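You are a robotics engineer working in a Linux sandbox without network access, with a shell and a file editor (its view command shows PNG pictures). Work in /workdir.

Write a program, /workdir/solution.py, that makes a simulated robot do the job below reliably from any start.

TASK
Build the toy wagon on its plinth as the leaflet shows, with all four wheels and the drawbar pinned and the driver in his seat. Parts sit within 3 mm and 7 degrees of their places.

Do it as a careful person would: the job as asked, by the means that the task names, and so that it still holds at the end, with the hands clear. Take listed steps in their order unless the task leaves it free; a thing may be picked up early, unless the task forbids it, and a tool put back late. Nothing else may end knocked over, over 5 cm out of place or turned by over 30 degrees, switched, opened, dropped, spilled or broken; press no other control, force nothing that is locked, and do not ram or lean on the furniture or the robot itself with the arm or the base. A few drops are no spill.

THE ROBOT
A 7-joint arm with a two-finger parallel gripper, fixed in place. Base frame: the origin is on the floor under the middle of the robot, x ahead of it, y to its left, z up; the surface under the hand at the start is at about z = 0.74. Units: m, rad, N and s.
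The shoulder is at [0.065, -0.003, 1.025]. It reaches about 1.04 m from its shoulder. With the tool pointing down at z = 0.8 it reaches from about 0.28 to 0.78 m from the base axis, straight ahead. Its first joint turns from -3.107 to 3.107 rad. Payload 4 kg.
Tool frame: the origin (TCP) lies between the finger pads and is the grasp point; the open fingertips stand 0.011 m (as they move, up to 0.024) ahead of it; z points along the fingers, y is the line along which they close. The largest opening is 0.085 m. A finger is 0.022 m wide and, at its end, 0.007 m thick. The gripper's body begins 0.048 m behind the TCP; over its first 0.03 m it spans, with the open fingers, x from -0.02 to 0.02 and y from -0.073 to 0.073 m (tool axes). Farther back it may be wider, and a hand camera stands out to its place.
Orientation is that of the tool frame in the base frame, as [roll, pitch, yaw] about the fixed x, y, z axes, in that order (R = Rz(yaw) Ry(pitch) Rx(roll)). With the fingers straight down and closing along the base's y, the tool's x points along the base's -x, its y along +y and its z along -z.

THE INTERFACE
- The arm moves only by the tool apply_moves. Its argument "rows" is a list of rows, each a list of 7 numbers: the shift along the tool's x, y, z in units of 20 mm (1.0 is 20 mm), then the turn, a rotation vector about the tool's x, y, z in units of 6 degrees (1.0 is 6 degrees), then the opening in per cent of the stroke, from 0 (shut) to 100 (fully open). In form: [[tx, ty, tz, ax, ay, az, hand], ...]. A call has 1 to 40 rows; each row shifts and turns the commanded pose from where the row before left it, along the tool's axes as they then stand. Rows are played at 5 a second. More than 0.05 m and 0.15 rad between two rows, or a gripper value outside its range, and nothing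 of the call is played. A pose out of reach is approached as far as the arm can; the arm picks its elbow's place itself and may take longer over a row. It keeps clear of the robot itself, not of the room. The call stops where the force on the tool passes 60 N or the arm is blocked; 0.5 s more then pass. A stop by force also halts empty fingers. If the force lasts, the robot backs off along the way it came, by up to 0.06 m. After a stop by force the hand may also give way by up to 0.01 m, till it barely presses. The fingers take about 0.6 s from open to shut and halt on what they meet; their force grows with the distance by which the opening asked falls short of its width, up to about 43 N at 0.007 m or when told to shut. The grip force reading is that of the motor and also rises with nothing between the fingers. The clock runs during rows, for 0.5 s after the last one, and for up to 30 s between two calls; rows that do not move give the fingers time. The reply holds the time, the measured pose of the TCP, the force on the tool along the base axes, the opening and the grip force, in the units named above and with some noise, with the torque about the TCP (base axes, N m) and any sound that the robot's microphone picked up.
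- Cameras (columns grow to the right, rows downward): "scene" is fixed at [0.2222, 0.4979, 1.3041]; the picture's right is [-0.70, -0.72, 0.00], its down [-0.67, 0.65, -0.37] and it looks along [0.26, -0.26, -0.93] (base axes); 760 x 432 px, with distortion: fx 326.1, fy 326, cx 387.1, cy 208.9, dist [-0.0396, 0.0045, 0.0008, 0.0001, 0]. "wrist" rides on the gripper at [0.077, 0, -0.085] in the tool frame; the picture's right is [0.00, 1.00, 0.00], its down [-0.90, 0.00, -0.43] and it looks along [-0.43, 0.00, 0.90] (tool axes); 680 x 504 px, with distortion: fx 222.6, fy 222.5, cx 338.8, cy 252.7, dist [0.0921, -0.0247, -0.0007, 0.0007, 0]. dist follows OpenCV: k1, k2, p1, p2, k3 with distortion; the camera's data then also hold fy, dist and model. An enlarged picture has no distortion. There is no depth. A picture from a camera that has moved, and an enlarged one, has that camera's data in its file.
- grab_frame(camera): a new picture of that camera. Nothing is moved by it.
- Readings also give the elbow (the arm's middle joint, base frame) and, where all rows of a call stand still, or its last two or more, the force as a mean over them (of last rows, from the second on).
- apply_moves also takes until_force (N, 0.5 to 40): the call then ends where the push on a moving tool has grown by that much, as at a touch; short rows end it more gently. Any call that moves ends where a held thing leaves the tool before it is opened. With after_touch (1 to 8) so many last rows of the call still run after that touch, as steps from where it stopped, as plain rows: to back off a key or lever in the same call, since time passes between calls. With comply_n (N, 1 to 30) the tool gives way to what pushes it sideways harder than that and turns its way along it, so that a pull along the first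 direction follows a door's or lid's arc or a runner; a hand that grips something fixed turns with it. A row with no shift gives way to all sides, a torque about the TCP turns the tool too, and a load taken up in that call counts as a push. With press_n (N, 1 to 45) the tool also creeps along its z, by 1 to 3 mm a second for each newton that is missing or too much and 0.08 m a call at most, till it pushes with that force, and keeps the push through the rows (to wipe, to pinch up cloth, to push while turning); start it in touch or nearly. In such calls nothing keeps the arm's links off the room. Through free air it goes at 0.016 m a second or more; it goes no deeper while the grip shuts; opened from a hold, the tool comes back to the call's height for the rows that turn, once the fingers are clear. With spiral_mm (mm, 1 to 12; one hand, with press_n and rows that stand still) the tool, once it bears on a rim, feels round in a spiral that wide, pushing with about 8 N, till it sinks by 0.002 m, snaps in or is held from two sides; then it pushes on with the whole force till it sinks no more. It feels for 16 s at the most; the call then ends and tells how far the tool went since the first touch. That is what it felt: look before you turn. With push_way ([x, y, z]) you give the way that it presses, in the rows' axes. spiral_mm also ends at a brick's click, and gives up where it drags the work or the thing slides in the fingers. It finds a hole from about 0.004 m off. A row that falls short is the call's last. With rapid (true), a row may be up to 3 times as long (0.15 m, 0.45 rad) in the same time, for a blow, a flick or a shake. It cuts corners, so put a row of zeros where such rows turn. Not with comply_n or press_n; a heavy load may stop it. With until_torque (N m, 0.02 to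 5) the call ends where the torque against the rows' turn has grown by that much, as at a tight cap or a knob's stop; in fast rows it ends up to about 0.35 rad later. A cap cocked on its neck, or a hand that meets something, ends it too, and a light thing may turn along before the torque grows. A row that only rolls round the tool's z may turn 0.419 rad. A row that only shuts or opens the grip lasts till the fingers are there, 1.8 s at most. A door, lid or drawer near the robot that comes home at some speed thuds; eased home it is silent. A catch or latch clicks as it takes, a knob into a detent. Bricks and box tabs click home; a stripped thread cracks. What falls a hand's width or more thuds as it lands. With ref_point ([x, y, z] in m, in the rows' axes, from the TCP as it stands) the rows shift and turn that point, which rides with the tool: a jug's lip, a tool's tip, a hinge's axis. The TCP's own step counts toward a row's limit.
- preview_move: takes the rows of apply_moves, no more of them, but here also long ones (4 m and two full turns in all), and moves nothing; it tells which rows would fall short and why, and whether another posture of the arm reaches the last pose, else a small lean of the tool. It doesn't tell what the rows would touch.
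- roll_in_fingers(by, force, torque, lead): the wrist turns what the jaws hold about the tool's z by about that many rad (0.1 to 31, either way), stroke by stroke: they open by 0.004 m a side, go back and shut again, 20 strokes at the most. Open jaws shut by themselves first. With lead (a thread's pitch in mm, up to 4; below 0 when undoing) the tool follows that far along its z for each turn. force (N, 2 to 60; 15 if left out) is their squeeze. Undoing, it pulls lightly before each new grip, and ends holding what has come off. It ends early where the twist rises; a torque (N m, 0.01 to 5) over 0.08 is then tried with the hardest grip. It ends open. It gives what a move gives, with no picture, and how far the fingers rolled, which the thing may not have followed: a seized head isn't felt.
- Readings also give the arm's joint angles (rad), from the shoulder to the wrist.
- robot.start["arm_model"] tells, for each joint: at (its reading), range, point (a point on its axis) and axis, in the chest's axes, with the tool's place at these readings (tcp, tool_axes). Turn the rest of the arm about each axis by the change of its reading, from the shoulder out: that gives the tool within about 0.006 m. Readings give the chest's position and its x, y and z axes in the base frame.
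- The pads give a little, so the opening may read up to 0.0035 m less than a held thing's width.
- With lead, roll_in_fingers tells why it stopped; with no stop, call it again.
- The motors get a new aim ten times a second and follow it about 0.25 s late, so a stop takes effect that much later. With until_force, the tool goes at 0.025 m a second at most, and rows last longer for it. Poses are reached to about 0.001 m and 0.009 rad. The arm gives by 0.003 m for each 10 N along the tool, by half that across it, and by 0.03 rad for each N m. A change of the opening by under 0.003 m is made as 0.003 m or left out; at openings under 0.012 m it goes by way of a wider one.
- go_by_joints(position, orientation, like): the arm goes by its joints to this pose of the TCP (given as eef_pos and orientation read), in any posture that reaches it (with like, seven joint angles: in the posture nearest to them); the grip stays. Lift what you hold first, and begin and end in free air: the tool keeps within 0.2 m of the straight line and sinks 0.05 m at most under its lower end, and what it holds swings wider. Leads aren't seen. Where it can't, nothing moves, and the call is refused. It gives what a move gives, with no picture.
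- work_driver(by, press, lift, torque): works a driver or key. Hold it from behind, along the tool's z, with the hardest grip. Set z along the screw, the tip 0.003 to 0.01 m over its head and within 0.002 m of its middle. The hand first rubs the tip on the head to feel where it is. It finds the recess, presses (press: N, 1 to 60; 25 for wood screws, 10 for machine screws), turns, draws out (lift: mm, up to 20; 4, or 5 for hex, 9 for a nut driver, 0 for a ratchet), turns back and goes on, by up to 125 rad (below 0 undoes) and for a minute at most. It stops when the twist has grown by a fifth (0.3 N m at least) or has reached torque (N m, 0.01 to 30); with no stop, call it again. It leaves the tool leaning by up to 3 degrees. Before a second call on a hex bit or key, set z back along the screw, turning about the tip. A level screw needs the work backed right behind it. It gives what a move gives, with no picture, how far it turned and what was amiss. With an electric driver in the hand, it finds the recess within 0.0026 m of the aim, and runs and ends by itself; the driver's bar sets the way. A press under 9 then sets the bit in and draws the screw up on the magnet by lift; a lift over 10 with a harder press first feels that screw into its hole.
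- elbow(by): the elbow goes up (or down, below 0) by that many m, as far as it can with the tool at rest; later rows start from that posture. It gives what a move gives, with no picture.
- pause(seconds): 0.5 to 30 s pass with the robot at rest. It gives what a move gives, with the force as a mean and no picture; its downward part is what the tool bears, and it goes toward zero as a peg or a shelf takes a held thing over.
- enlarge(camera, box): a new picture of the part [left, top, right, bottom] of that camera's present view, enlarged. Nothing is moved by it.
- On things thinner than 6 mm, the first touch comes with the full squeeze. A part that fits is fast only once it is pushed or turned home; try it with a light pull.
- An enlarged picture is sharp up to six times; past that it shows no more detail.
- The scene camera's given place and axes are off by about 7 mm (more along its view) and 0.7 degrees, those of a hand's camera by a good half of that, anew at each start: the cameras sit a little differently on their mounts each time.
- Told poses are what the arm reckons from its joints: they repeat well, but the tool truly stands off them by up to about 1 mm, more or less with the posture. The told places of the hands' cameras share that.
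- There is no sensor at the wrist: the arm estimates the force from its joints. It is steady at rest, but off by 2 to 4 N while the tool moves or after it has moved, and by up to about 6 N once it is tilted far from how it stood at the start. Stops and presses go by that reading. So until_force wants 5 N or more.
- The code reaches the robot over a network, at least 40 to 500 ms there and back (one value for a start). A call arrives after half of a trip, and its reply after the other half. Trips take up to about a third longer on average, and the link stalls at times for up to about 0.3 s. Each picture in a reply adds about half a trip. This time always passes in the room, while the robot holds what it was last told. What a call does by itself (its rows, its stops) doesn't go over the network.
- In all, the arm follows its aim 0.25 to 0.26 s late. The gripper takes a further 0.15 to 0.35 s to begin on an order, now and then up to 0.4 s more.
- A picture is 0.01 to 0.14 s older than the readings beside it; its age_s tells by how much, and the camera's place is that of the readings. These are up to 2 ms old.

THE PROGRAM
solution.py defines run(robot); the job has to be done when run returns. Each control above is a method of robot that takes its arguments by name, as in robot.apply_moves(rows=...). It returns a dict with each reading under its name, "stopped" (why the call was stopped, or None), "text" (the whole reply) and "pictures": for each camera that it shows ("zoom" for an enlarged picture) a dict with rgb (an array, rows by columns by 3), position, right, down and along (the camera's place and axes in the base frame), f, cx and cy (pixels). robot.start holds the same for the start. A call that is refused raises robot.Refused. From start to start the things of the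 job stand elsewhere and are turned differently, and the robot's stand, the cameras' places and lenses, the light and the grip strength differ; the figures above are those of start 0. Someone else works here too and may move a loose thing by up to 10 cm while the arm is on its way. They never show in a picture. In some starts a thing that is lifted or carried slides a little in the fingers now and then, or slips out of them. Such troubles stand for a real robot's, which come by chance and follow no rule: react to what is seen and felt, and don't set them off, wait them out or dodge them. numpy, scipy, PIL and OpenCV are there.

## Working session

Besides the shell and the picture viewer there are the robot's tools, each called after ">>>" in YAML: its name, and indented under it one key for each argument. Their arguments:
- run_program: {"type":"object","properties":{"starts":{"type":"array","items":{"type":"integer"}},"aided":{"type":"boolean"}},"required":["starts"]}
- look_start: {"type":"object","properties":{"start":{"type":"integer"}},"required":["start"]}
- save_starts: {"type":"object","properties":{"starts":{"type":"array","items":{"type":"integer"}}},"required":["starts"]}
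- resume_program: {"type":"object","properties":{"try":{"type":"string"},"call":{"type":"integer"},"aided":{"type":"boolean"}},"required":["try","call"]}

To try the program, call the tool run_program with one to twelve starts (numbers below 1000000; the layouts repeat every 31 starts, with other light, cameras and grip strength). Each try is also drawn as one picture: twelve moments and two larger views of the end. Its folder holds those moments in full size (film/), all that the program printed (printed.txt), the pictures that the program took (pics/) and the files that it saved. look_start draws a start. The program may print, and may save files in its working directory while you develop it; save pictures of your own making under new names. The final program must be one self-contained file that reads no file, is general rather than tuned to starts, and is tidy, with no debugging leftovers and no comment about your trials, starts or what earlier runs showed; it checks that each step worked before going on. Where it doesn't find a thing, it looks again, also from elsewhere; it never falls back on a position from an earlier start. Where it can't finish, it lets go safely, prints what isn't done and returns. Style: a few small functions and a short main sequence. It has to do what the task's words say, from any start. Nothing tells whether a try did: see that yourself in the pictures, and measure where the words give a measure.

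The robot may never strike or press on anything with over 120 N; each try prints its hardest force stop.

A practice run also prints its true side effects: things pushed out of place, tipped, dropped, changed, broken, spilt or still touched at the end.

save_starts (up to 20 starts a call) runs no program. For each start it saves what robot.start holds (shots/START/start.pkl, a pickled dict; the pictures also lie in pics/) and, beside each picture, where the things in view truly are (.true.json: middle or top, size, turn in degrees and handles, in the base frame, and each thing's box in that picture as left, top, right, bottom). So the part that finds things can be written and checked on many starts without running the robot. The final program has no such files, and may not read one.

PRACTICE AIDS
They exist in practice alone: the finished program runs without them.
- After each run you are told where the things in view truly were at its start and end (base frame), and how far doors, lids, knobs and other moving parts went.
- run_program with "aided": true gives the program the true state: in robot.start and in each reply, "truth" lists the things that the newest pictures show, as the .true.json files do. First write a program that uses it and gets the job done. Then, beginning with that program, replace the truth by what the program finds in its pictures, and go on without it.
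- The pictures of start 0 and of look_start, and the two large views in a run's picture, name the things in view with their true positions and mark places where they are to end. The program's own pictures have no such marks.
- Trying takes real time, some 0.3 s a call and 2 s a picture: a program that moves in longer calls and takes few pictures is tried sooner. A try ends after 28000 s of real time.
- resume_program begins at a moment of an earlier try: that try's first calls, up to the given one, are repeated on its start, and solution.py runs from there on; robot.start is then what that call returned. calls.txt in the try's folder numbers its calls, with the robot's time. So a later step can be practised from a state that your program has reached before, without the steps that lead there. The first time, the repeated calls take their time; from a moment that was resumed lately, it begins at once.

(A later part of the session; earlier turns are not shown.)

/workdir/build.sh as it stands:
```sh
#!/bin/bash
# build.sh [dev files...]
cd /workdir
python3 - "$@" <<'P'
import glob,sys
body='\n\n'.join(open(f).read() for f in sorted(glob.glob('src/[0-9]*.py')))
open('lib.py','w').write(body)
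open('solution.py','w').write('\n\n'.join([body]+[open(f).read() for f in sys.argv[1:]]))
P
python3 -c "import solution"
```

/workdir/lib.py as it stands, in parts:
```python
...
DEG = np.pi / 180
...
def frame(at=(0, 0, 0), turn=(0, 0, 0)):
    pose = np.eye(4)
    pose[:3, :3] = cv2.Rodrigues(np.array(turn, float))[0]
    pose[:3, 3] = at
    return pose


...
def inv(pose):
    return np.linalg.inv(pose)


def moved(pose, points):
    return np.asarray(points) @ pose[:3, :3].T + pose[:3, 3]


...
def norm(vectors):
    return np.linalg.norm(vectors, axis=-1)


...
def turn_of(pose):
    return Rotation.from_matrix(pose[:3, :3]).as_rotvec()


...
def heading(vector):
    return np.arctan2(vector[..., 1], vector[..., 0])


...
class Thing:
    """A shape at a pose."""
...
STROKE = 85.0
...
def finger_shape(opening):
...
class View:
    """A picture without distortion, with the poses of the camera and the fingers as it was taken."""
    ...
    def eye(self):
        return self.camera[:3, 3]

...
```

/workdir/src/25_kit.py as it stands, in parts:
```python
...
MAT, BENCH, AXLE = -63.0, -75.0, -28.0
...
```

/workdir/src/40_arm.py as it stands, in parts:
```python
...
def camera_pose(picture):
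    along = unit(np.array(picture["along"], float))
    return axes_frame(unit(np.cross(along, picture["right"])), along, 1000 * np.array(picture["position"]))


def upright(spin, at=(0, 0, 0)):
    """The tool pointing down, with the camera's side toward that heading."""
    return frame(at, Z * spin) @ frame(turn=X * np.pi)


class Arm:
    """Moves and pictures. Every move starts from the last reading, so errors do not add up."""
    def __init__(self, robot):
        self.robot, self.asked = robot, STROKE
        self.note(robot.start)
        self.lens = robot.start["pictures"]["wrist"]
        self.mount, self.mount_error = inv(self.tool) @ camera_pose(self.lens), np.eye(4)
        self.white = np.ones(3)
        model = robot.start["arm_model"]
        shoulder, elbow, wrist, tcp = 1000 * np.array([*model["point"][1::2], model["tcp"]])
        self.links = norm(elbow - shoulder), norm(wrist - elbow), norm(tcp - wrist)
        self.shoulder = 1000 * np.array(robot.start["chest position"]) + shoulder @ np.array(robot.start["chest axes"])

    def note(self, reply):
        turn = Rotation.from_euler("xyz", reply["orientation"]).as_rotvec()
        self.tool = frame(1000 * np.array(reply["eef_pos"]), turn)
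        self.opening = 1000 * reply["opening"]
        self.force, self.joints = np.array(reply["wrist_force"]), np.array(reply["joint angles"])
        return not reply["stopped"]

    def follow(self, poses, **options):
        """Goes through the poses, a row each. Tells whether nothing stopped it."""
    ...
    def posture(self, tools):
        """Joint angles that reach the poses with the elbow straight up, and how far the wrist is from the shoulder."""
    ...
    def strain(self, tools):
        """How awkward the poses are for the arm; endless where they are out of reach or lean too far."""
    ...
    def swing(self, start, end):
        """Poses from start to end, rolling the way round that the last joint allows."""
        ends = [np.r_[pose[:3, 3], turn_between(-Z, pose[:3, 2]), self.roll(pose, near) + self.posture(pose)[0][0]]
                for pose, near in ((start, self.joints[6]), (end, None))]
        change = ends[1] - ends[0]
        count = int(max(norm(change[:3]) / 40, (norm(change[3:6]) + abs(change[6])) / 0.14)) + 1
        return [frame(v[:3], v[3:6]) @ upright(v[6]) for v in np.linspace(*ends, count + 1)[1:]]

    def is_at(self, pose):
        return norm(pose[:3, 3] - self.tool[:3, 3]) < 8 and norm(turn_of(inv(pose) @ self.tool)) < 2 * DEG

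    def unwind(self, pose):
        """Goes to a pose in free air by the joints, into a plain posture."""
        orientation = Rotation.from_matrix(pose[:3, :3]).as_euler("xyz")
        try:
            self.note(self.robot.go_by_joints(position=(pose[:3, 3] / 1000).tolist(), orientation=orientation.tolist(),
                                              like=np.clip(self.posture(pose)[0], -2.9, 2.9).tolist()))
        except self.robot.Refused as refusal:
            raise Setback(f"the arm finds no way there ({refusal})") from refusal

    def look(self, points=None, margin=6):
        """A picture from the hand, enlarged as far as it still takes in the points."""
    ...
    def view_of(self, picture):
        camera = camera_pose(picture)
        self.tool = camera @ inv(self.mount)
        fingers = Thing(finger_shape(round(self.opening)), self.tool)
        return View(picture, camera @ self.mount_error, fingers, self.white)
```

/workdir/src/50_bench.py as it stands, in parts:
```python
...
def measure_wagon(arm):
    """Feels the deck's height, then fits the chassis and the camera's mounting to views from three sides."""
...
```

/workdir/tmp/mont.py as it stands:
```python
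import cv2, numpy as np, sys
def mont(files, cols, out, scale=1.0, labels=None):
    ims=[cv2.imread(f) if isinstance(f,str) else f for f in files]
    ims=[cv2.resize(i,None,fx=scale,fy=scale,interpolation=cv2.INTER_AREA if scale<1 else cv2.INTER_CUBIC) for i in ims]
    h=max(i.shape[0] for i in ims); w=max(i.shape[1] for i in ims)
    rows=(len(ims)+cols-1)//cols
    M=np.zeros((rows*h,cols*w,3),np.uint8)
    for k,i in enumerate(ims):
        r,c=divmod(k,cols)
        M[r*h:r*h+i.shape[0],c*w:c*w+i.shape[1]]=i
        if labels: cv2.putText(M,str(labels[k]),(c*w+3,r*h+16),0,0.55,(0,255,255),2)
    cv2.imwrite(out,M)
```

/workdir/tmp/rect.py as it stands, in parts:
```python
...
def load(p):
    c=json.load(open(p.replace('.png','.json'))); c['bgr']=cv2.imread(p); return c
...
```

```bash
cd /workdir && cat src/50_bench.py src/dev_survey.py tmp/dbg.py tmp/list.py; ls start0 start0/pics
```

```text
# ---------------------------------------------------------------- finding the wagon

def search_deck(arm):
    """Looks from where the hand is, then from all around, until the deck shows."""
    height = BENCH_HEIGHT - BENCH
    for bearing in (None, heading(arm.tool[:3, 3]), *(np.array([40, 0, -40, -80, 80]) * DEG)):
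        if bearing is not None:
            at = (430 * np.cos(bearing), 430 * np.sin(bearing), height + 280)
            arm.follow(arm.swing(arm.tool, upright(bearing, at) @ frame(turn=Y * 20 * DEG)))
        deck = spot_deck(arm.look(), height)
        if deck is not None:
            return deck
    raise Setback("the wagon's chassis is nowhere to be seen")


def measure_wagon(arm):
    """Feels the deck's height, then fits the chassis and the camera's mounting to views from three sides."""
    deck = search_deck(arm)
    first = np.sign(arm.joints[6]) * np.pi / 2

    def view_from(spin, height):
        pose = deck @ upright(spin, (-30, 0, height))
        if not np.isfinite(arm.strain(pose)):
            pose = deck @ frame((-30, 0, height), Y * -12 * DEG) @ upright(spin)
        arm.follow(arm.swing(arm.tool, pose) + [pose] * 2)
        return arm.look(Thing(CHASSIS, deck).corners, margin=15)

    views = [view_from(first, 190)]
    deck = spot_deck(views[0], deck[2, 3])
    if deck is None:
        raise Setback("the deck does not show from nearby")
    arm.asked = 30.0
    arm.move(deck @ upright(first, (-30, 0, fingertip(30) + 16)))
    if arm.move(shifted(arm.tool, -32 * Z), 0.8, until_force=6):
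        raise Setback("the deck cannot be felt")
    deck[2, 3] = arm.tool[2, 3] - fingertip(arm.opening)
    arm.asked = STROKE
    arm.move(shifted(arm.tool, 30 * Z))
    views += [view_from(spin, 55) for spin in (first, 0, -first)]
    chassis = Thing(CHASSIS, deck)
    mat = moved(deck, [(x, y, MAT) for x in range(-200, 100, 10) for y in range(-150, 150, 10)])
    tint = np.median(np.vstack([v.colours(v.pixels(mat[v.shows(mat, [chassis])])[None])[0] for v in views]), axis=0)
    white = (tint / tint.mean()).astype(np.float32)
    for view in views:
        view.rgb, view.blurs = view.rgb / white, {}
    error, score = fit_mount(chassis, views)
    if score < 0.6:
        raise Setback("the chassis does not fit the pictures")
    arm.white, arm.mount_error = arm.white * white, arm.mount_error @ error
    return frame(chassis.pose[:3, 3], Z * heading(chassis.pose[:3, 0]))
import pickle
def run(robot):
    arm = Arm(robot)
    W = measure_wagon(arm)
    print(W[:3,3].round(1), round(heading(W[:3,0])/DEG,2), arm.mount_error[:3,3].round(1), (turn_of(arm.mount_error)*1000).round(1), arm.white.round(2))
    out=[]
    for y in (-280, 0, 280)[::int(np.sign(-arm.joints[6]))]:
        p = W @ upright(0, (-110, y, 215)) @ frame(turn=Y*10*DEG)
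        ok=arm.follow(arm.swing(arm.tool, p)+[p])
        if not ok or not arm.is_at(p): print('short', y, arm.strain(p))
        v = arm.look(moved(W, [(x, y+d, MAT) for x in (-255,170) for d in (-200,200)]))
        out.append(dict(camera=v.camera, tool=arm.tool, f=v.f, centre=v.centre, rgb=np.round(v.rgb*arm.white).astype(np.uint8)))
    pickle.dump(dict(W=W, white=arm.white, views=out, err=arm.mount_error), open('survey.pkl','wb'))
import sys,json,glob,time,pickle; sys.path.insert(0,'/workdir'); sys.path.insert(0,'/workdir/tmp')
from lib import *
import lib
from mont import mont
np.set_printoptions(precision=2,suppress=True,linewidth=170)
def loadpic(f):
    c=json.load(open(f.replace('.png','.json'))); c['rgb']=cv2.imread(f)[...,::-1].copy()
    for k in('position','right','down','along'): c[k]=np.array(c[k])
    return c
def overlay(view,things,others=(),gain=1.3,sc=1,im=None):
    if im is None: im=cv2.resize(np.clip(view.rgb[...,::-1]*gain,0,255).astype(np.uint8),None,fx=sc,fy=sc,interpolation=cv2.INTER_CUBIC)
    for t in things:
        p,o,g,f,gr=match_edges(t,view,[x for x in others if x is not t],0.6)
        for q,gg,ff,r in zip(view.pixels(p),g,f,gr):
            cv2.circle(im,tuple(np.round(((q+0.5)*sc-0.5)*8).astype(int)),8,(0,255,0) if ff and abs(gg)<0.3+0.8*r else (255,0,255),-1,cv2.LINE_AA,3)
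    return im
import json,pickle,numpy as np
def things(s):
    T={}
    for c in ['scene','wrist']:
        for t in json.load(open(f'shots/{s}/pics/000_{c}.true.json'))['things']:
            T[(t['name'],tuple(t['centre']))]=t
    return list(T.values())
if __name__=='__main__':
  for s in range(31):
    T=things(s)
    W=np.array([t['centre'] for t in T if 'wheel' in t['name']])[:,:2]
    o=W.mean(0); yaw=[t['yaw'] for t in T if 'wheel' in t['name']][0]
    w,vv=np.linalg.eigh(np.cov(W.T)); u=vv[:,0]; u=u*np.sign(u@o); v=np.array([-u[1],u[0]]); yaw=np.degrees(np.arctan2(u[1],u[0]))
    L=lambda t:tuple(int(round(x)) for x in (1000*(np.array(t['centre'][:2])-o)@u,1000*(np.array(t['centre'][:2])-o)@v))
    line=f"{s} o={o.round(3)} yaw={yaw:.1f} robot@{(-o@u*1000):.0f},{(-o@v*1000):.0f} "
    for t in T:
        n=t['name'].split()[-1]
        if n in('wheel','stake') and s>1: continue
        line+=f" {n[:4]}{L(t)}".replace(', ',',')+f"{(t['yaw']-yaw+180)%360-180:.0f}"
        if n in('seat','driver','chassis') or (t['tilt']!=(90 if n in('linchpin','wheel') else 0)) or t['foot_top_z'][0]<0.75 : line+=f"/t{t['tilt']}z{t['foot_top_z']}"
    print(line)
  print([t for t in things(28) if 'chassis' in t['name'] or 'driver' in t['name']])
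start0:
pics

start0/pics:
000_scene.json
000_scene.png
000_wrist.json
000_wrist.png
```

```bash
cd /workdir && mkdir -p data/survey && cp runs/009_start1/survey.pkl data/survey/1.pkl && cp runs/009_start5/survey.pkl data/survey/5.pkl; ls runs/009_start1 runs/009_start1/pics; cat tmp/mont.py; python3 - <<'E'
import sys; sys.path.insert(0,'tmp')
from dbg import *
ims=[]
for s in (1,5):
    d=pickle.load(open(f'data/survey/{s}.pkl','rb'))
    ims+= [v['rgb'][...,::-1] for v in d['views']]
    print([v['f'] for v in d['views']], d['views'][0]['rgb'].shape)
cv2.imwrite('tmp/a.png',np.vstack([np.hstack(ims[:3]),np.hstack(ims[3:])]))
E
```

```text
runs/009_start1:
calls.txt
film
film.png
pics
printed.txt
solution.py
survey.pkl

runs/009_start1/pics:
000_scene.json
000_scene.png
000_wrist.json
000_wrist.png
001_zoom.json
001_zoom.png
004_zoom.json
004_zoom.png
007_zoom.json
007_zoom.png
013_zoom.json
013_zoom.png
016_zoom.json
016_zoom.png
018_zoom.json
018_zoom.png
021_zoom.json
021_zoom.png
023_zoom.json
023_zoom.png
026_zoom.json
026_zoom.png
import cv2, numpy as np, sys
def mont(files, cols, out, scale=1.0, labels=None):
    ims=[cv2.imread(f) if isinstance(f,str) else f for f in files]
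    ims=[cv2.resize(i,None,fx=scale,fy=scale,interpolation=cv2.INTER_AREA if scale<1 else cv2.INTER_CUBIC) for i in ims]
    h=max(i.shape[0] for i in ims); w=max(i.shape[1] for i in ims)
    rows=(len(ims)+cols-1)//cols
    M=np.zeros((rows*h,cols*w,3),np.uint8)
    for k,i in enumerate(ims):
        r,c=divmod(k,cols)
        M[r*h:r*h+i.shape[0],c*w:c*w+i.shape[1]]=i
        if labels: cv2.putText(M,str(labels[k]),(c*w+3,r*h+16),0,0.55,(0,255,255),2)
    cv2.imwrite(out,M)
[390.8, 390.0, 389.0] (507, 680, 3)
[375.7, 376.4, 374.0] (507, 680, 3)
```

View /workdir/tmp/a.png

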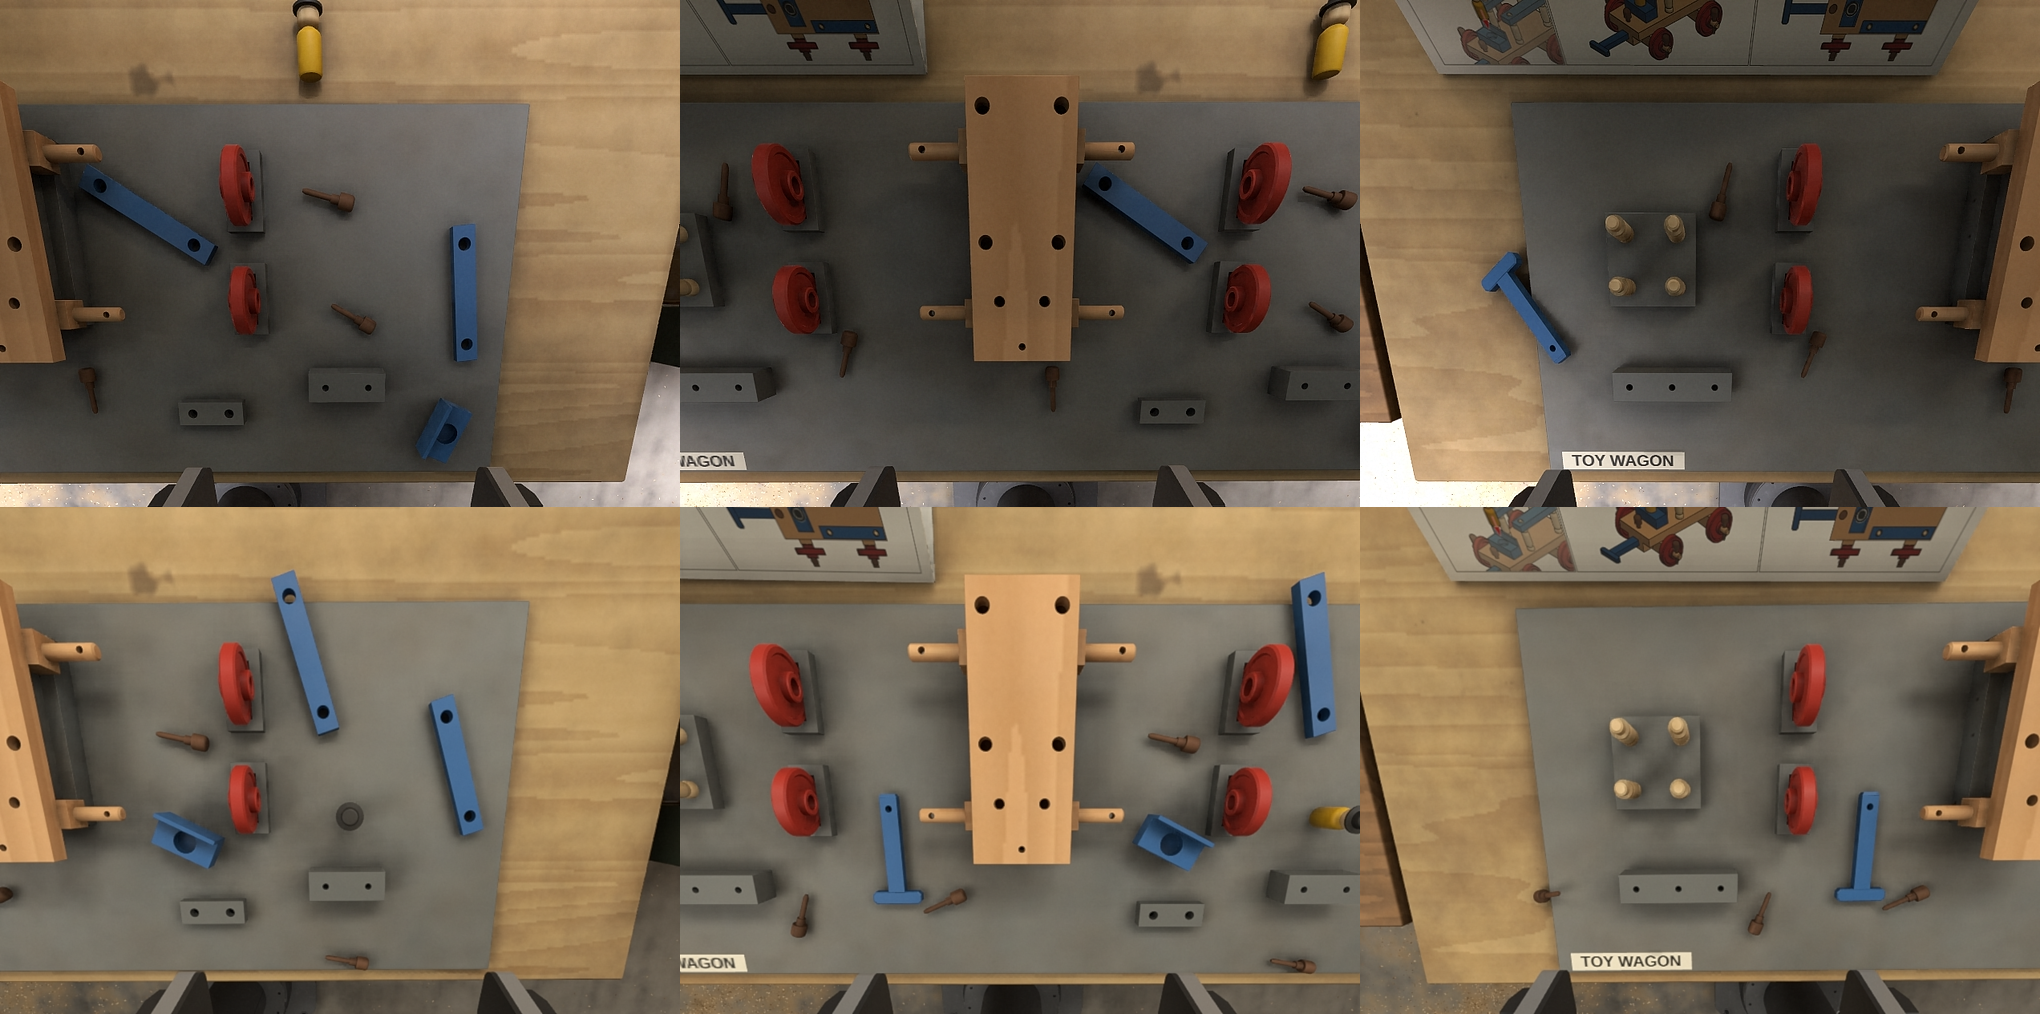

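```bash
cd /workdir && python3 - <<'E'
import re
p='src/40_arm.py'; s=open(p).read()
s=s.replace('''        self.robot, self.asked = robot, STROKE
        self.note(robot.start)''','''        self.robot, self.asked, self.origin = robot, STROKE, np.eye(4)
        self.note(robot.start)''')
s=s.replace('''    def note(self, reply):
        turn = Rotation.from_euler("xyz", reply["orientation"]).as_rotvec()
        self.tool = frame(1000 * np.array(reply["eef_pos"]), turn)
        self.opening = 1000 * reply["opening"]
        self.force, self.joints = np.array(reply["wrist_force"]), np.array(reply["joint angles"])
''','''    def rebase(self, pose):
        """From here on, poses are counted from this one."""
        self.origin = self.origin @ pose
        self.tool, self.shoulder = inv(pose) @ self.tool, moved(inv(pose), self.shoulder)

    def note(self, reply):
        turn = Rotation.from_euler("xyz", reply["orientation"]).as_rotvec()
        self.tool = inv(self.origin) @ frame(1000 * np.array(reply["eef_pos"]), turn)
        self.opening, self.joints = 1000 * reply["opening"], np.array(reply["joint angles"])
        self.force = np.array(reply["wrist_force"]) @ self.origin[:3, :3]
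''')
s=s.replace('''        orientation = Rotation.from_matrix(pose[:3, :3]).as_euler("xyz")
        try:
            self.note(self.robot.go_by_joints(position=(pose[:3, 3] / 1000).tolist(), orientation=orientation.tolist(),
                                              like=np.clip(self.posture(pose)[0], -2.9, 2.9).tolist()))''','''        joints, pose = self.posture(pose)[0], self.origin @ pose
        joints[0] += heading(self.origin[:3, 0])
        orientation = Rotation.from_matrix(pose[:3, :3]).as_euler("xyz")
        try:
            self.note(self.robot.go_by_joints(position=(pose[:3, 3] / 1000).tolist(), orientation=orientation.tolist(),
                                              like=np.clip(joints, -2.9, 2.9).tolist()))''')
s=s.replace('''        camera = camera_pose(picture)
        self.tool = camera @ inv(self.mount)''','''        camera = inv(self.origin) @ camera_pose(picture)
        self.tool = camera @ inv(self.mount)''')
open(p,'w').write(s)
p='src/50_bench.py'; s=open(p).read()
s=s.replace('''    return frame(chassis.pose[:3, 3], Z * heading(chassis.pose[:3, 0]))''','''    arm.rebase(frame(chassis.pose[:3, 3], Z * heading(chassis.pose[:3, 0])))''')
open(p,'w').write(s)
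E
cat > src/dev_survey.py <<'E'
import pickle
def run(robot):
    shots=[]
    class Spy:
        def __getattr__(self,k): return getattr(robot,k)
        def enlarge(self,**kw):
            r=robot.enlarge(**kw); shots.append(r); return r
    arm = Arm(Spy())
    measure_wagon(arm)
    W=arm.origin
    print(W[:3,3].round(1), round(heading(W[:3,0])/DEG,2), arm.mount_error[:3,3].round(1), (turn_of(arm.mount_error)*1000).round(1), arm.white.round(2))
    out=[]
    for y in (-315, -105, 105, 315)[::int(np.sign(-arm.joints[6]))]:
        p = upright(0, (-110, y, 215)) @ frame(turn=Y*12*DEG)
        ok=arm.follow(arm.swing(arm.tool, p)+[p])
        if not ok or not arm.is_at(p): print('short', y, arm.strain(p))
        v = arm.look(np.array([(x, y+d, MAT) for x in (-255,215) for d in (-200,200)]))
        out.append(dict(camera=v.camera, tool=arm.tool, f=v.f, centre=v.centre, rgb=np.round(v.rgb*arm.white).astype(np.uint8), truth=shots[-1].get('truth')))
    pickle.dump(dict(W=W, white=arm.white, views=out, err=arm.mount_error, cal=shots[:-4], start=robot.start), open('survey.pkl','wb'))
E
./build.sh src/dev_survey.py
```

```text
(no output)
```

>>> run_program:
  starts: [0,1,3,4,11,14,16,23]
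  aided: true

```text
start 0: the program ran to its end; ended at 32 s after 20 calls; force stops 0; side effects: none; picture: runs/010_start0/film.png
truly, at the start (base frame, m): wooden linchpin middle [0.345, 0.687, 0.759], turned 57.0 degrees; wooden linchpin middle [0.373, 0.537, 0.759], turned -121.0 degrees; wooden linchpin middle [0.527, 0.524, 0.759], turned -134.0 degrees; wooden linchpin middle [0.719, 0.109, 0.759], turned 172.0 degrees; wagon wheel middle [0.394, 0.476, 0.783], turned 41.0 degrees; wagon wheel middle [0.462, 0.535, 0.783], turned 41.0 degrees; wagon wheel middle [0.65, 0.182, 0.783], turned 41.0 degrees; wagon wheel middle [0.718, 0.241, 0.783], turned 41.0 degrees; turned stake middle [0.304, 0.597, 0.789], turned -49.0 degrees; turned stake middle [0.338, 0.626, 0.789], turned -49.0 degrees; turned stake middle [0.334, 0.563, 0.789], turned -49.0 degrees; turned stake middle [0.368, 0.592, 0.789], turned -49.0 degrees; side rail middle [0.541, 0.191, 0.757], turned 102.0 degrees; side rail middle [0.468, 0.131, 0.757], turned -135.0 degrees; drawbar middle [0.186, 0.497, 0.757], turned -90.0 degrees; wagon seat middle [0.442, 0.25, 0.773], turned 98.0 degrees
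truly, at the end (base frame, m): wooden linchpin middle [0.344, 0.684, 0.759], turned 57.0 degrees; wooden linchpin middle [0.372, 0.535, 0.759], turned -121.0 degrees; wooden linchpin middle [0.525, 0.522, 0.759], turned -134.0 degrees; wagon wheel middle [0.394, 0.476, 0.783], turned 41.0 degrees; wagon wheel middle [0.462, 0.535, 0.783], turned 41.0 degrees; wagon wheel middle [0.65, 0.182, 0.783], turned 41.0 degrees; wagon wheel middle [0.718, 0.241, 0.783], turned 41.0 degrees; turned stake middle [0.304, 0.597, 0.789], turned -49.0 degrees; turned stake middle [0.338, 0.626, 0.789], turned -49.0 degrees; turned stake middle [0.334, 0.563, 0.789], turned -49.0 degrees; turned stake middle [0.368, 0.592, 0.789], turned -49.0 degrees; side rail middle [0.541, 0.191, 0.757], turned 102.0 degrees; side rail middle [0.468, 0.131, 0.757], turned -135.0 degrees; drawbar middle [0.186, 0.497, 0.757], turned -90.0 degrees; wagon seat middle [0.442, 0.25, 0.773], turned 98.0 degrees; toy driver middle [0.857, 0.086, 0.778], turned -58.0 degrees
[560.6 362.5 815.3] 41.0 [-0.9 -1.4  2.3] [ 1.2  0.6 -0.7] [1.05 1.03 0.91]

start 1: the program ran to its end; ended at 43 s after 22 calls; force stops 0; side effects: none; picture: runs/010_start1/film.png
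truly, at the start (base frame, m): wooden linchpin middle [0.344, 0.377, 0.759], turned 142.0 degrees; wooden linchpin middle [0.593, 0.26, 0.759], turned 20.0 degrees; wooden linchpin middle [0.643, 0.353, 0.759], turned 35.0 degrees; wagon wheel middle [0.233, 0.588, 0.783], turned 49.0 degrees; wagon wheel middle [0.291, 0.656, 0.783], turned 49.0 degrees; wagon wheel middle [0.528, 0.333, 0.783], turned 49.0 degrees; wagon wheel middle [0.586, 0.401, 0.783], turned 49.0 degrees; side rail middle [0.51, 0.443, 0.757], turned -163.0 degrees; side rail middle [0.682, 0.206, 0.757], turned -35.0 degrees; drawbar middle [0.039, 0.739, 0.757], turned 176.0 degrees; wagon seat middle [0.587, 0.117, 0.773], turned 26.0 degrees; toy driver middle [0.707, 0.451, 0.751], turned 142.0 degrees
truly, at the end (base frame, m): wooden linchpin middle [0.244, 0.7, 0.759], turned -56.0 degrees; wooden linchpin middle [0.217, 0.533, 0.759], turned 121.0 degrees; wooden linchpin middle [0.347, 0.375, 0.759], turned 142.0 degrees; wagon wheel middle [0.233, 0.588, 0.783], turned 49.0 degrees; wagon wheel middle [0.291, 0.656, 0.783], turned 49.0 degrees; wagon wheel middle [0.528, 0.333, 0.783], turned 49.0 degrees; wagon wheel middle [0.586, 0.401, 0.783], turned 49.0 degrees; turned stake middle [0.126, 0.695, 0.789], turned -41.0 degrees; turned stake middle [0.156, 0.729, 0.789], turned -41.0 degrees; turned stake middle [0.16, 0.665, 0.789], turned -41.0 degrees; turned stake middle [0.19, 0.699, 0.789], turned -41.0 degrees; side rail middle [0.51, 0.443, 0.757], turned -163.0 degrees; side rail middle [0.682, 0.206, 0.757], turned -35.0 degrees; drawbar middle [0.039, 0.739, 0.757], turned 176.0 degrees; wagon seat middle [0.587, 0.117, 0.773], turned 26.0 degrees; toy driver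 middle [0.707, 0.451, 0.751], turned 142.0 degrees
[414.3 499.4 815.8] 49.43 [-1.1 -0.2 -9.3] [-1.7  1.8 -2.6] [1.05 1.03 0.92]

start 3: the program ran to its end; ended at 41 s after 22 calls; force stops 0; side effects: none; picture: runs/010_start3/film.png
truly, at the start (base frame, m): wooden linchpin middle [0.271, 0.577, 0.759], turned -2.0 degrees; wooden linchpin middle [0.358, 0.492, 0.759], turned -129.0 degrees; wooden linchpin middle [0.484, 0.265, 0.759], turned -104.0 degrees; wooden linchpin middle [0.469, 0.17, 0.759], turned -111.0 degrees; wooden linchpin middle [0.863, 0.152, 0.757], turned 119.0 degrees; wagon wheel middle [0.449, 0.448, 0.783], turned 38.0 degrees; wagon wheel middle [0.519, 0.504, 0.783], turned 38.0 degrees; wagon wheel middle [0.69, 0.142, 0.783], turned 38.0 degrees; wagon wheel middle [0.761, 0.198, 0.783], turned 38.0 degrees; turned stake middle [0.365, 0.573, 0.789], turned -52.0 degrees; turned stake middle [0.4, 0.601, 0.789], turned -52.0 degrees; turned stake middle [0.392, 0.538, 0.789], turned -52.0 degrees; turned stake middle [0.428, 0.565, 0.789], turned -52.0 degrees; side rail middle [0.625, -0.024, 0.757], turned 45.0 degrees; side rail middle [0.833, 0.06, 0.757], turned 109.0 degrees; drawbar middle [0.579, 0.436, 0.757], turned -32.0 degrees
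truly, at the end (base frame, m): wooden linchpin middle [0.271, 0.577, 0.759], turned -2.0 degrees; wooden linchpin middle [0.358, 0.492, 0.759], turned -129.0 degrees; wooden linchpin middle [0.484, 0.265, 0.759], turned -104.0 degrees; wooden linchpin middle [0.469, 0.17, 0.759], turned -111.0 degrees; wooden linchpin middle [0.863, 0.152, 0.757], turned 119.0 degrees; wagon wheel middle [0.449, 0.448, 0.783], turned 38.0 degrees; wagon wheel middle [0.519, 0.504, 0.783], turned 38.0 degrees; wagon wheel middle [0.69, 0.142, 0.783], turned 38.0 degrees; wagon wheel middle [0.761, 0.198, 0.783], turned 38.0 degrees; turned stake middle [0.365, 0.573, 0.789], turned -52.0 degrees; turned stake middle [0.4, 0.601, 0.789], turned -52.0 degrees; turned stake middle [0.392, 0.538, 0.789], turned -52.0 degrees; turned stake middle [0.428, 0.565, 0.789], turned -52.0 degrees; side rail middle [0.625, -0.024, 0.757], turned 45.0 degrees; side rail middle [0.833, 0.06, 0.757], turned 109.0 degrees; drawbar middle [0.579, 0.436, 0.757], turned -32.0 degrees
[609.1 327.  814.6] 38.67 [-0.4  4.7 11.3] [-3.2  3.4  2. ] [1.07 1.01 0.92]

start 4: the program ran to its end; ended at 36 s after 22 calls; force stops 0; side effects: none; picture: runs/010_start4/film.png
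truly, at the start (base frame, m): wooden linchpin middle [0.269, 0.542, 0.759], turned 110.0 degrees; wooden linchpin middle [0.483, 0.595, 0.759], turned 71.0 degrees; wooden linchpin middle [0.169, 0.538, 0.759], turned 174.0 degrees; wooden linchpin middle [0.604, 0.342, 0.759], turned -51.0 degrees; wagon wheel middle [0.326, 0.559, 0.783], turned 41.0 degrees; wagon wheel middle [0.393, 0.618, 0.783], turned 41.0 degrees; wagon wheel middle [0.583, 0.266, 0.783], turned 41.0 degrees; wagon wheel middle [0.651, 0.325, 0.783], turned 41.0 degrees; turned stake middle [0.235, 0.679, 0.789], turned -49.0 degrees; turned stake middle [0.269, 0.709, 0.789], turned -49.0 degrees; turned stake middle [0.265, 0.645, 0.789], turned -49.0 degrees; turned stake middle [0.299, 0.675, 0.789], turned -49.0 degrees; side rail middle [0.666, 0.233, 0.757], turned -49.0 degrees; side rail middle [0.744, 0.179, 0.757], turned -169.0 degrees; drawbar middle [0.252, 0.454, 0.757], turned 47.0 degrees; wagon seat middle [0.367, 0.524, 0.773], turned 56.0 degrees
truly, at the end (base frame, m): wooden linchpin middle [0.27, 0.54, 0.759], turned 110.0 degrees; wooden linchpin middle [0.482, 0.593, 0.759], turned 71.0 degrees; wooden linchpin middle [0.166, 0.538, 0.759], turned 174.0 degrees; wooden linchpin middle [0.606, 0.34, 0.759], turned -51.0 degrees; wooden linchpin middle [0.517, 0.058, 0.763], turned 151.0 degrees; wagon wheel middle [0.326, 0.559, 0.783], turned 41.0 degrees; wagon wheel middle [0.393, 0.618, 0.783], turned 41.0 degrees; wagon wheel middle [0.583, 0.266, 0.783], turned 41.0 degrees; wagon wheel middle [0.651, 0.325, 0.783], turned 41.0 degrees; turned stake middle [0.235, 0.679, 0.789], turned -49.0 degrees; turned stake middle [0.269, 0.709, 0.789], turned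 -49.0 degrees; turned stake middle [0.265, 0.645, 0.789], turned -49.0 degrees; turned stake middle [0.299, 0.675, 0.789], turned -49.0 degrees; side rail middle [0.666, 0.233, 0.757], turned -49.0 degrees; side rail middle [0.744, 0.179, 0.757], turned -169.0 degrees; drawbar middle [0.252, 0.454, 0.757], turned 47.0 degrees
[492.4 446.5 815.1] 41.26 [ 2.1  0.9 -4.4] [ 2.9 -0.6  3.7] [1.04 1.02 0.94]

start 11: the program ran to its end; ended at 30 s after 20 calls; force stops 0; side effects: none; picture: runs/010_start11/film.png
truly, at the start (base frame, m): wooden linchpin middle [0.237, 0.631, 0.759], turned 101.0 degrees; wooden linchpin middle [0.119, 0.569, 0.759], turned -3.0 degrees; wooden linchpin middle [0.324, 0.103, 0.759], turned 84.0 degrees; wooden linchpin middle [0.345, 0.067, 0.755], turned -45.0 degrees; wagon wheel middle [0.255, 0.428, 0.783], turned 43.0 degrees; wagon wheel middle [0.321, 0.489, 0.783], turned 43.0 degrees; wagon wheel middle [0.52, 0.141, 0.783], turned 43.0 degrees; wagon wheel middle [0.586, 0.202, 0.783], turned 43.0 degrees; turned stake middle [0.162, 0.546, 0.789], turned -47.0 degrees; turned stake middle [0.195, 0.576, 0.789], turned -47.0 degrees; turned stake middle [0.192, 0.513, 0.789], turned -47.0 degrees; turned stake middle [0.225, 0.543, 0.789], turned -47.0 degrees; side rail middle [0.554, -0.052, 0.757], turned 120.0 degrees; side rail middle [0.452, 0.202, 0.757], turned -39.0 degrees; drawbar middle [0.189, 0.266, 0.757], turned -124.0 degrees; wagon seat middle [0.709, 0.033, 0.773], turned -141.0 degrees
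truly, at the end (base frame, m): wooden linchpin middle [0.237, 0.631, 0.759], turned 101.0 degrees; wooden linchpin middle [0.119, 0.569, 0.759], turned -3.0 degrees; wooden linchpin middle [0.014, 0.435, 0.757], turned -116.0 degrees; wooden linchpin middle [0.324, 0.103, 0.759], turned 84.0 degrees; wooden linchpin middle [0.345, 0.067, 0.755], turned -45.0 degrees; wagon wheel middle [0.255, 0.428, 0.783], turned 43.0 degrees; wagon wheel middle [0.321, 0.489, 0.783], turned 43.0 degrees; wagon wheel middle [0.52, 0.141, 0.783], turned 43.0 degrees; wagon wheel middle [0.586, 0.202, 0.783], turned 43.0 degrees; turned stake middle [0.162, 0.546, 0.789], turned -47.0 degrees; turned stake middle [0.195, 0.576, 0.789], turned -47.0 degrees; turned stake middle [0.192, 0.513, 0.789], turned -47.0 degrees; turned stake middle [0.225, 0.543, 0.789], turned -47.0 degrees; side rail middle [0.554, -0.052, 0.757], turned 120.0 degrees; side rail middle [0.452, 0.202, 0.757], turned -39.0 degrees; drawbar middle [0.189, 0.266, 0.757], turned -124.0 degrees
[424.9 319.8 815.1] 43.06 [ 6.3 -0.9 -4.8] [-2.1  3.5 -1.3] [1.05 1.01 0.93]

start 14: the program ran to its end; ended at 39 s after 20 calls; force stops 0; side effects: none; picture: runs/010_start14/film.png
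truly, at the start (base frame, m): wooden linchpin middle [0.356, 0.236, 0.759], turned -52.0 degrees; wooden linchpin middle [0.242, 0.289, 0.759], turned -28.0 degrees; wooden linchpin middle [0.391, 0.565, 0.759], turned -23.0 degrees; wooden linchpin middle [0.712, 0.143, 0.759], turned 74.0 degrees; wooden linchpin middle [0.435, 0.082, 0.763], turned -152.0 degrees; wagon wheel middle [0.334, 0.43, 0.783], turned 47.0 degrees; wagon wheel middle [0.395, 0.496, 0.783], turned 47.0 degrees; wagon wheel middle [0.618, 0.164, 0.783], turned 47.0 degrees; wagon wheel middle [0.68, 0.229, 0.783], turned 47.0 degrees; turned stake middle [0.232, 0.541, 0.789], turned -43.0 degrees; turned stake middle [0.263, 0.574, 0.789], turned -43.0 degrees; turned stake middle [0.265, 0.51, 0.789], turned -43.0 degrees; turned stake middle [0.295, 0.543, 0.789], turned -43.0 degrees; side rail middle [0.552, 0.055, 0.757], turned -56.0 degrees; side rail middle [0.51, 0.229, 0.757], turned 145.0 degrees; drawbar middle [0.407, 0.377, 0.757], turned -59.0 degrees
truly, at the end (base frame, m): wooden linchpin middle [0.357, 0.234, 0.759], turned -52.0 degrees; wooden linchpin middle [0.236, 0.292, 0.759], turned -28.0 degrees; wooden linchpin middle [0.389, 0.566, 0.759], turned -23.0 degrees; wooden linchpin middle [0.435, 0.082, 0.763], turned -152.0 degrees; wagon wheel middle [0.334, 0.43, 0.783], turned 47.0 degrees; wagon wheel middle [0.395, 0.496, 0.783], turned 47.0 degrees; wagon wheel middle [0.618, 0.164, 0.783], turned 47.0 degrees; wagon wheel middle [0.68, 0.229, 0.783], turned 47.0 degrees; turned stake middle [0.232, 0.541, 0.789], turned -43.0 degrees; turned stake middle [0.263, 0.574, 0.789], turned -43.0 degrees; turned stake middle [0.265, 0.51, 0.789], turned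 -43.0 degrees; turned stake middle [0.295, 0.543, 0.789], turned -43.0 degrees; side rail middle [0.552, 0.055, 0.757], turned -56.0 degrees; side rail middle [0.51, 0.229, 0.757], turned 145.0 degrees; drawbar middle [0.407, 0.377, 0.757], turned -59.0 degrees; wagon seat middle [0.318, 0.266, 0.773], turned 56.0 degrees
[512.  334.2 815.7] 46.83 [ 1.1  1.7 -0.9] [-2.2  1.7 -0.7] [1.06 1.03 0.91]

start 16: the program ran to its end; ended at 34 s after 20 calls; force stops 0; side effects: none; picture: runs/010_start16/film.png
truly, at the start (base frame, m): wooden linchpin middle [0.433, 0.594, 0.759], turned -31.0 degrees; wooden linchpin middle [0.796, 0.098, 0.759], turned 43.0 degrees; wooden linchpin middle [0.562, 0.148, 0.759], turned -180.0 degrees; wagon wheel middle [0.388, 0.493, 0.783], turned 49.0 degrees; wagon wheel middle [0.447, 0.561, 0.783], turned 49.0 degrees; wagon wheel middle [0.684, 0.239, 0.783], turned 49.0 degrees; wagon wheel middle [0.742, 0.307, 0.783], turned 49.0 degrees; turned stake middle [0.282, 0.599, 0.789], turned -41.0 degrees; turned stake middle [0.311, 0.633, 0.789], turned -41.0 degrees; turned stake middle [0.316, 0.57, 0.789], turned -41.0 degrees; turned stake middle [0.345, 0.604, 0.789], turned -41.0 degrees; side rail middle [0.904, 0.165, 0.757], turned 169.0 degrees; side rail middle [0.76, 0.196, 0.757], turned -97.0 degrees; drawbar middle [0.494, 0.26, 0.757], turned -149.0 degrees; wagon seat middle [0.656, 0.293, 0.773], turned 96.0 degrees; toy driver middle [0.401, 0.319, 0.778], turned -168.0 degrees
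truly, at the end (base frame, m): wooden linchpin middle [0.164, 0.575, 0.759], turned -82.0 degrees; wooden linchpin middle [0.173, 0.555, 0.757], turned -52.0 degrees; wooden linchpin middle [0.433, 0.594, 0.759], turned -31.0 degrees; wooden linchpin middle [0.562, 0.148, 0.759], turned -180.0 degrees; wagon wheel middle [0.388, 0.493, 0.783], turned 49.0 degrees; wagon wheel middle [0.447, 0.561, 0.783], turned 49.0 degrees; wagon wheel middle [0.684, 0.239, 0.783], turned 49.0 degrees; wagon wheel middle [0.742, 0.307, 0.783], turned 49.0 degrees; turned stake middle [0.282, 0.599, 0.789], turned -41.0 degrees; turned stake middle [0.311, 0.633, 0.789], turned -41.0 degrees; turned stake middle [0.316, 0.57, 0.789], turned -41.0 degrees; turned stake middle [0.345, 0.604, 0.789], turned -41.0 degrees; side rail middle [0.904, 0.165, 0.757], turned 169.0 degrees; side rail middle [0.76, 0.196, 0.757], turned -97.0 degrees; drawbar middle [0.494, 0.26, 0.757], turned -149.0 degrees; wagon seat middle [0.656, 0.293, 0.773], turned 96.0 degrees
[568.4 404.5 814.6] 49.94 [ 1.7  2.5 -7.8] [ 1.7 -6.  -5.3] [1.08 1.03 0.88]

start 23: the program ran to its end; ended at 34 s after 20 calls; force stops 0; side effects: none; picture: runs/010_start23/film.png
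truly, at the start (base frame, m): wooden linchpin middle [0.001, 0.419, 0.759], turned -142.0 degrees; wooden linchpin middle [0.139, 0.415, 0.759], turned -10.0 degrees; wooden linchpin middle [-0.006, 0.644, 0.757], turned -139.0 degrees; wooden linchpin middle [0.564, 0.086, 0.759], turned -88.0 degrees; wooden linchpin middle [0.461, 0.067, 0.759], turned -97.0 degrees; wagon wheel middle [0.174, 0.509, 0.783], turned 50.0 degrees; wagon wheel middle [0.231, 0.578, 0.783], turned 50.0 degrees; wagon wheel middle [0.474, 0.26, 0.783], turned 50.0 degrees; wagon wheel middle [0.532, 0.33, 0.783], turned 50.0 degrees; turned stake middle [0.065, 0.613, 0.789], turned -40.0 degrees; turned stake middle [0.094, 0.648, 0.789], turned -40.0 degrees; turned stake middle [0.1, 0.584, 0.789], turned -40.0 degrees; turned stake middle [0.129, 0.619, 0.789], turned -40.0 degrees; side rail middle [0.651, 0.151, 0.757], turned -16.0 degrees; side rail middle [0.632, 0.341, 0.757], turned -26.0 degrees; drawbar middle [0.187, 0.366, 0.757], turned -24.0 degrees
truly, at the end (base frame, m): wooden linchpin middle [0.001, 0.419, 0.759], turned -142.0 degrees; wooden linchpin middle [0.139, 0.415, 0.759], turned -10.0 degrees; wooden linchpin middle [-0.006, 0.644, 0.757], turned -139.0 degrees; wagon wheel middle [0.174, 0.509, 0.783], turned 50.0 degrees; wagon wheel middle [0.231, 0.578, 0.783], turned 50.0 degrees; wagon wheel middle [0.474, 0.26, 0.783], turned 50.0 degrees; wagon wheel middle [0.532, 0.33, 0.783], turned 50.0 degrees; turned stake middle [0.065, 0.613, 0.789], turned -40.0 degrees; turned stake middle [0.094, 0.648, 0.789], turned -40.0 degrees; turned stake middle [0.1, 0.584, 0.789], turned -40.0 degrees; turned stake middle [0.129, 0.619, 0.789], turned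 -40.0 degrees; side rail middle [0.651, 0.151, 0.757], turned -16.0 degrees; side rail middle [0.632, 0.341, 0.757], turned -26.0 degrees; drawbar middle [0.187, 0.366, 0.757], turned -24.0 degrees; wagon seat middle [0.29, 0.216, 0.773], turned 42.0 degrees; toy driver middle [0.537, 0.173, 0.778], turned -39.0 degrees
[356.5 423.3 814.9] 50.23 [1.8 2.4 3.5] [2.9 4.4 2.8] [1.07 1.02 0.91]
```

```bash
cd /workdir; rm data/survey/5.pkl; for s in 0 1 3 4 11 14 16 23; do cp runs/010_start$s/survey.pkl data/survey/$s.pkl; done; cat >> tmp/dbg.py <<'E'
def survey(s):
    d=pickle.load(open(f'/workdir/data/survey/{s}.pkl','rb'))
    V=[View(dict(rgb=v['rgb'],f=v['f'],cx=v['centre'][0],cy=v['centre'][1]),v['camera'],Thing(finger_shape(85),v['tool']),d['white']) for v in d['views']]
    T=[]
    for v in d['views']:
        tr=v['truth']; tr=tr['things'] if isinstance(tr,dict) else tr
        for t in tr:
            c=moved(inv(d['W']),1000*np.array(t['centre']))
            if not any(n==t['name'] and norm(c-q)<9 for n,q,_ in T): T.append((t['name'],c,t))
    return d,V,T
E
python3 - <<'E'
import sys; sys.path.insert(0,'tmp')
from dbg import *
d=pickle.load(open('data/survey/4.pkl','rb')); print(str(d['views'][0]['truth'])[:600])
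ims=[]
for s in (0,3,4,11,14,16,23):
    d,V,T=survey(s); print(s,len(T))
    ims+= [np.clip(v.rgb[...,::-1],0,255).astype(np.uint8) for v in V]
mont(ims[:16],4,'tmp/a.png',0.72)
E
```

```text
[{'name': 'wooden linchpin', 'centre': [0.27, 0.54, 0.759], 'size': [0.014, 0.014, 0.046], 'yaw': 110.0, 'tilt': 90, 'foot_top_z': [0.75, 0.768]}, {'name': 'wooden linchpin', 'centre': [0.482, 0.593, 0.759], 'size': [0.014, 0.014, 0.046], 'yaw': 71.0, 'tilt': 90, 'foot_top_z': [0.75, 0.768]}, {'name': 'wooden linchpin', 'centre': [0.166, 0.538, 0.759], 'size': [0.014, 0.014, 0.046], 'yaw': 174.0, 'tilt': 90, 'foot_top_z': [0.75, 0.768]}, {'name': 'wooden linchpin', 'centre': [0.606, 0.34, 0.759], 'size': [0.014, 0.014, 0.046], 'yaw': -51.0, 'tilt': 90, 'foot_top_z': [0.75, 0.768]}, {'name': 'w
0 17
3 16
4 17
11 17
14 16
16 18
23 16
```

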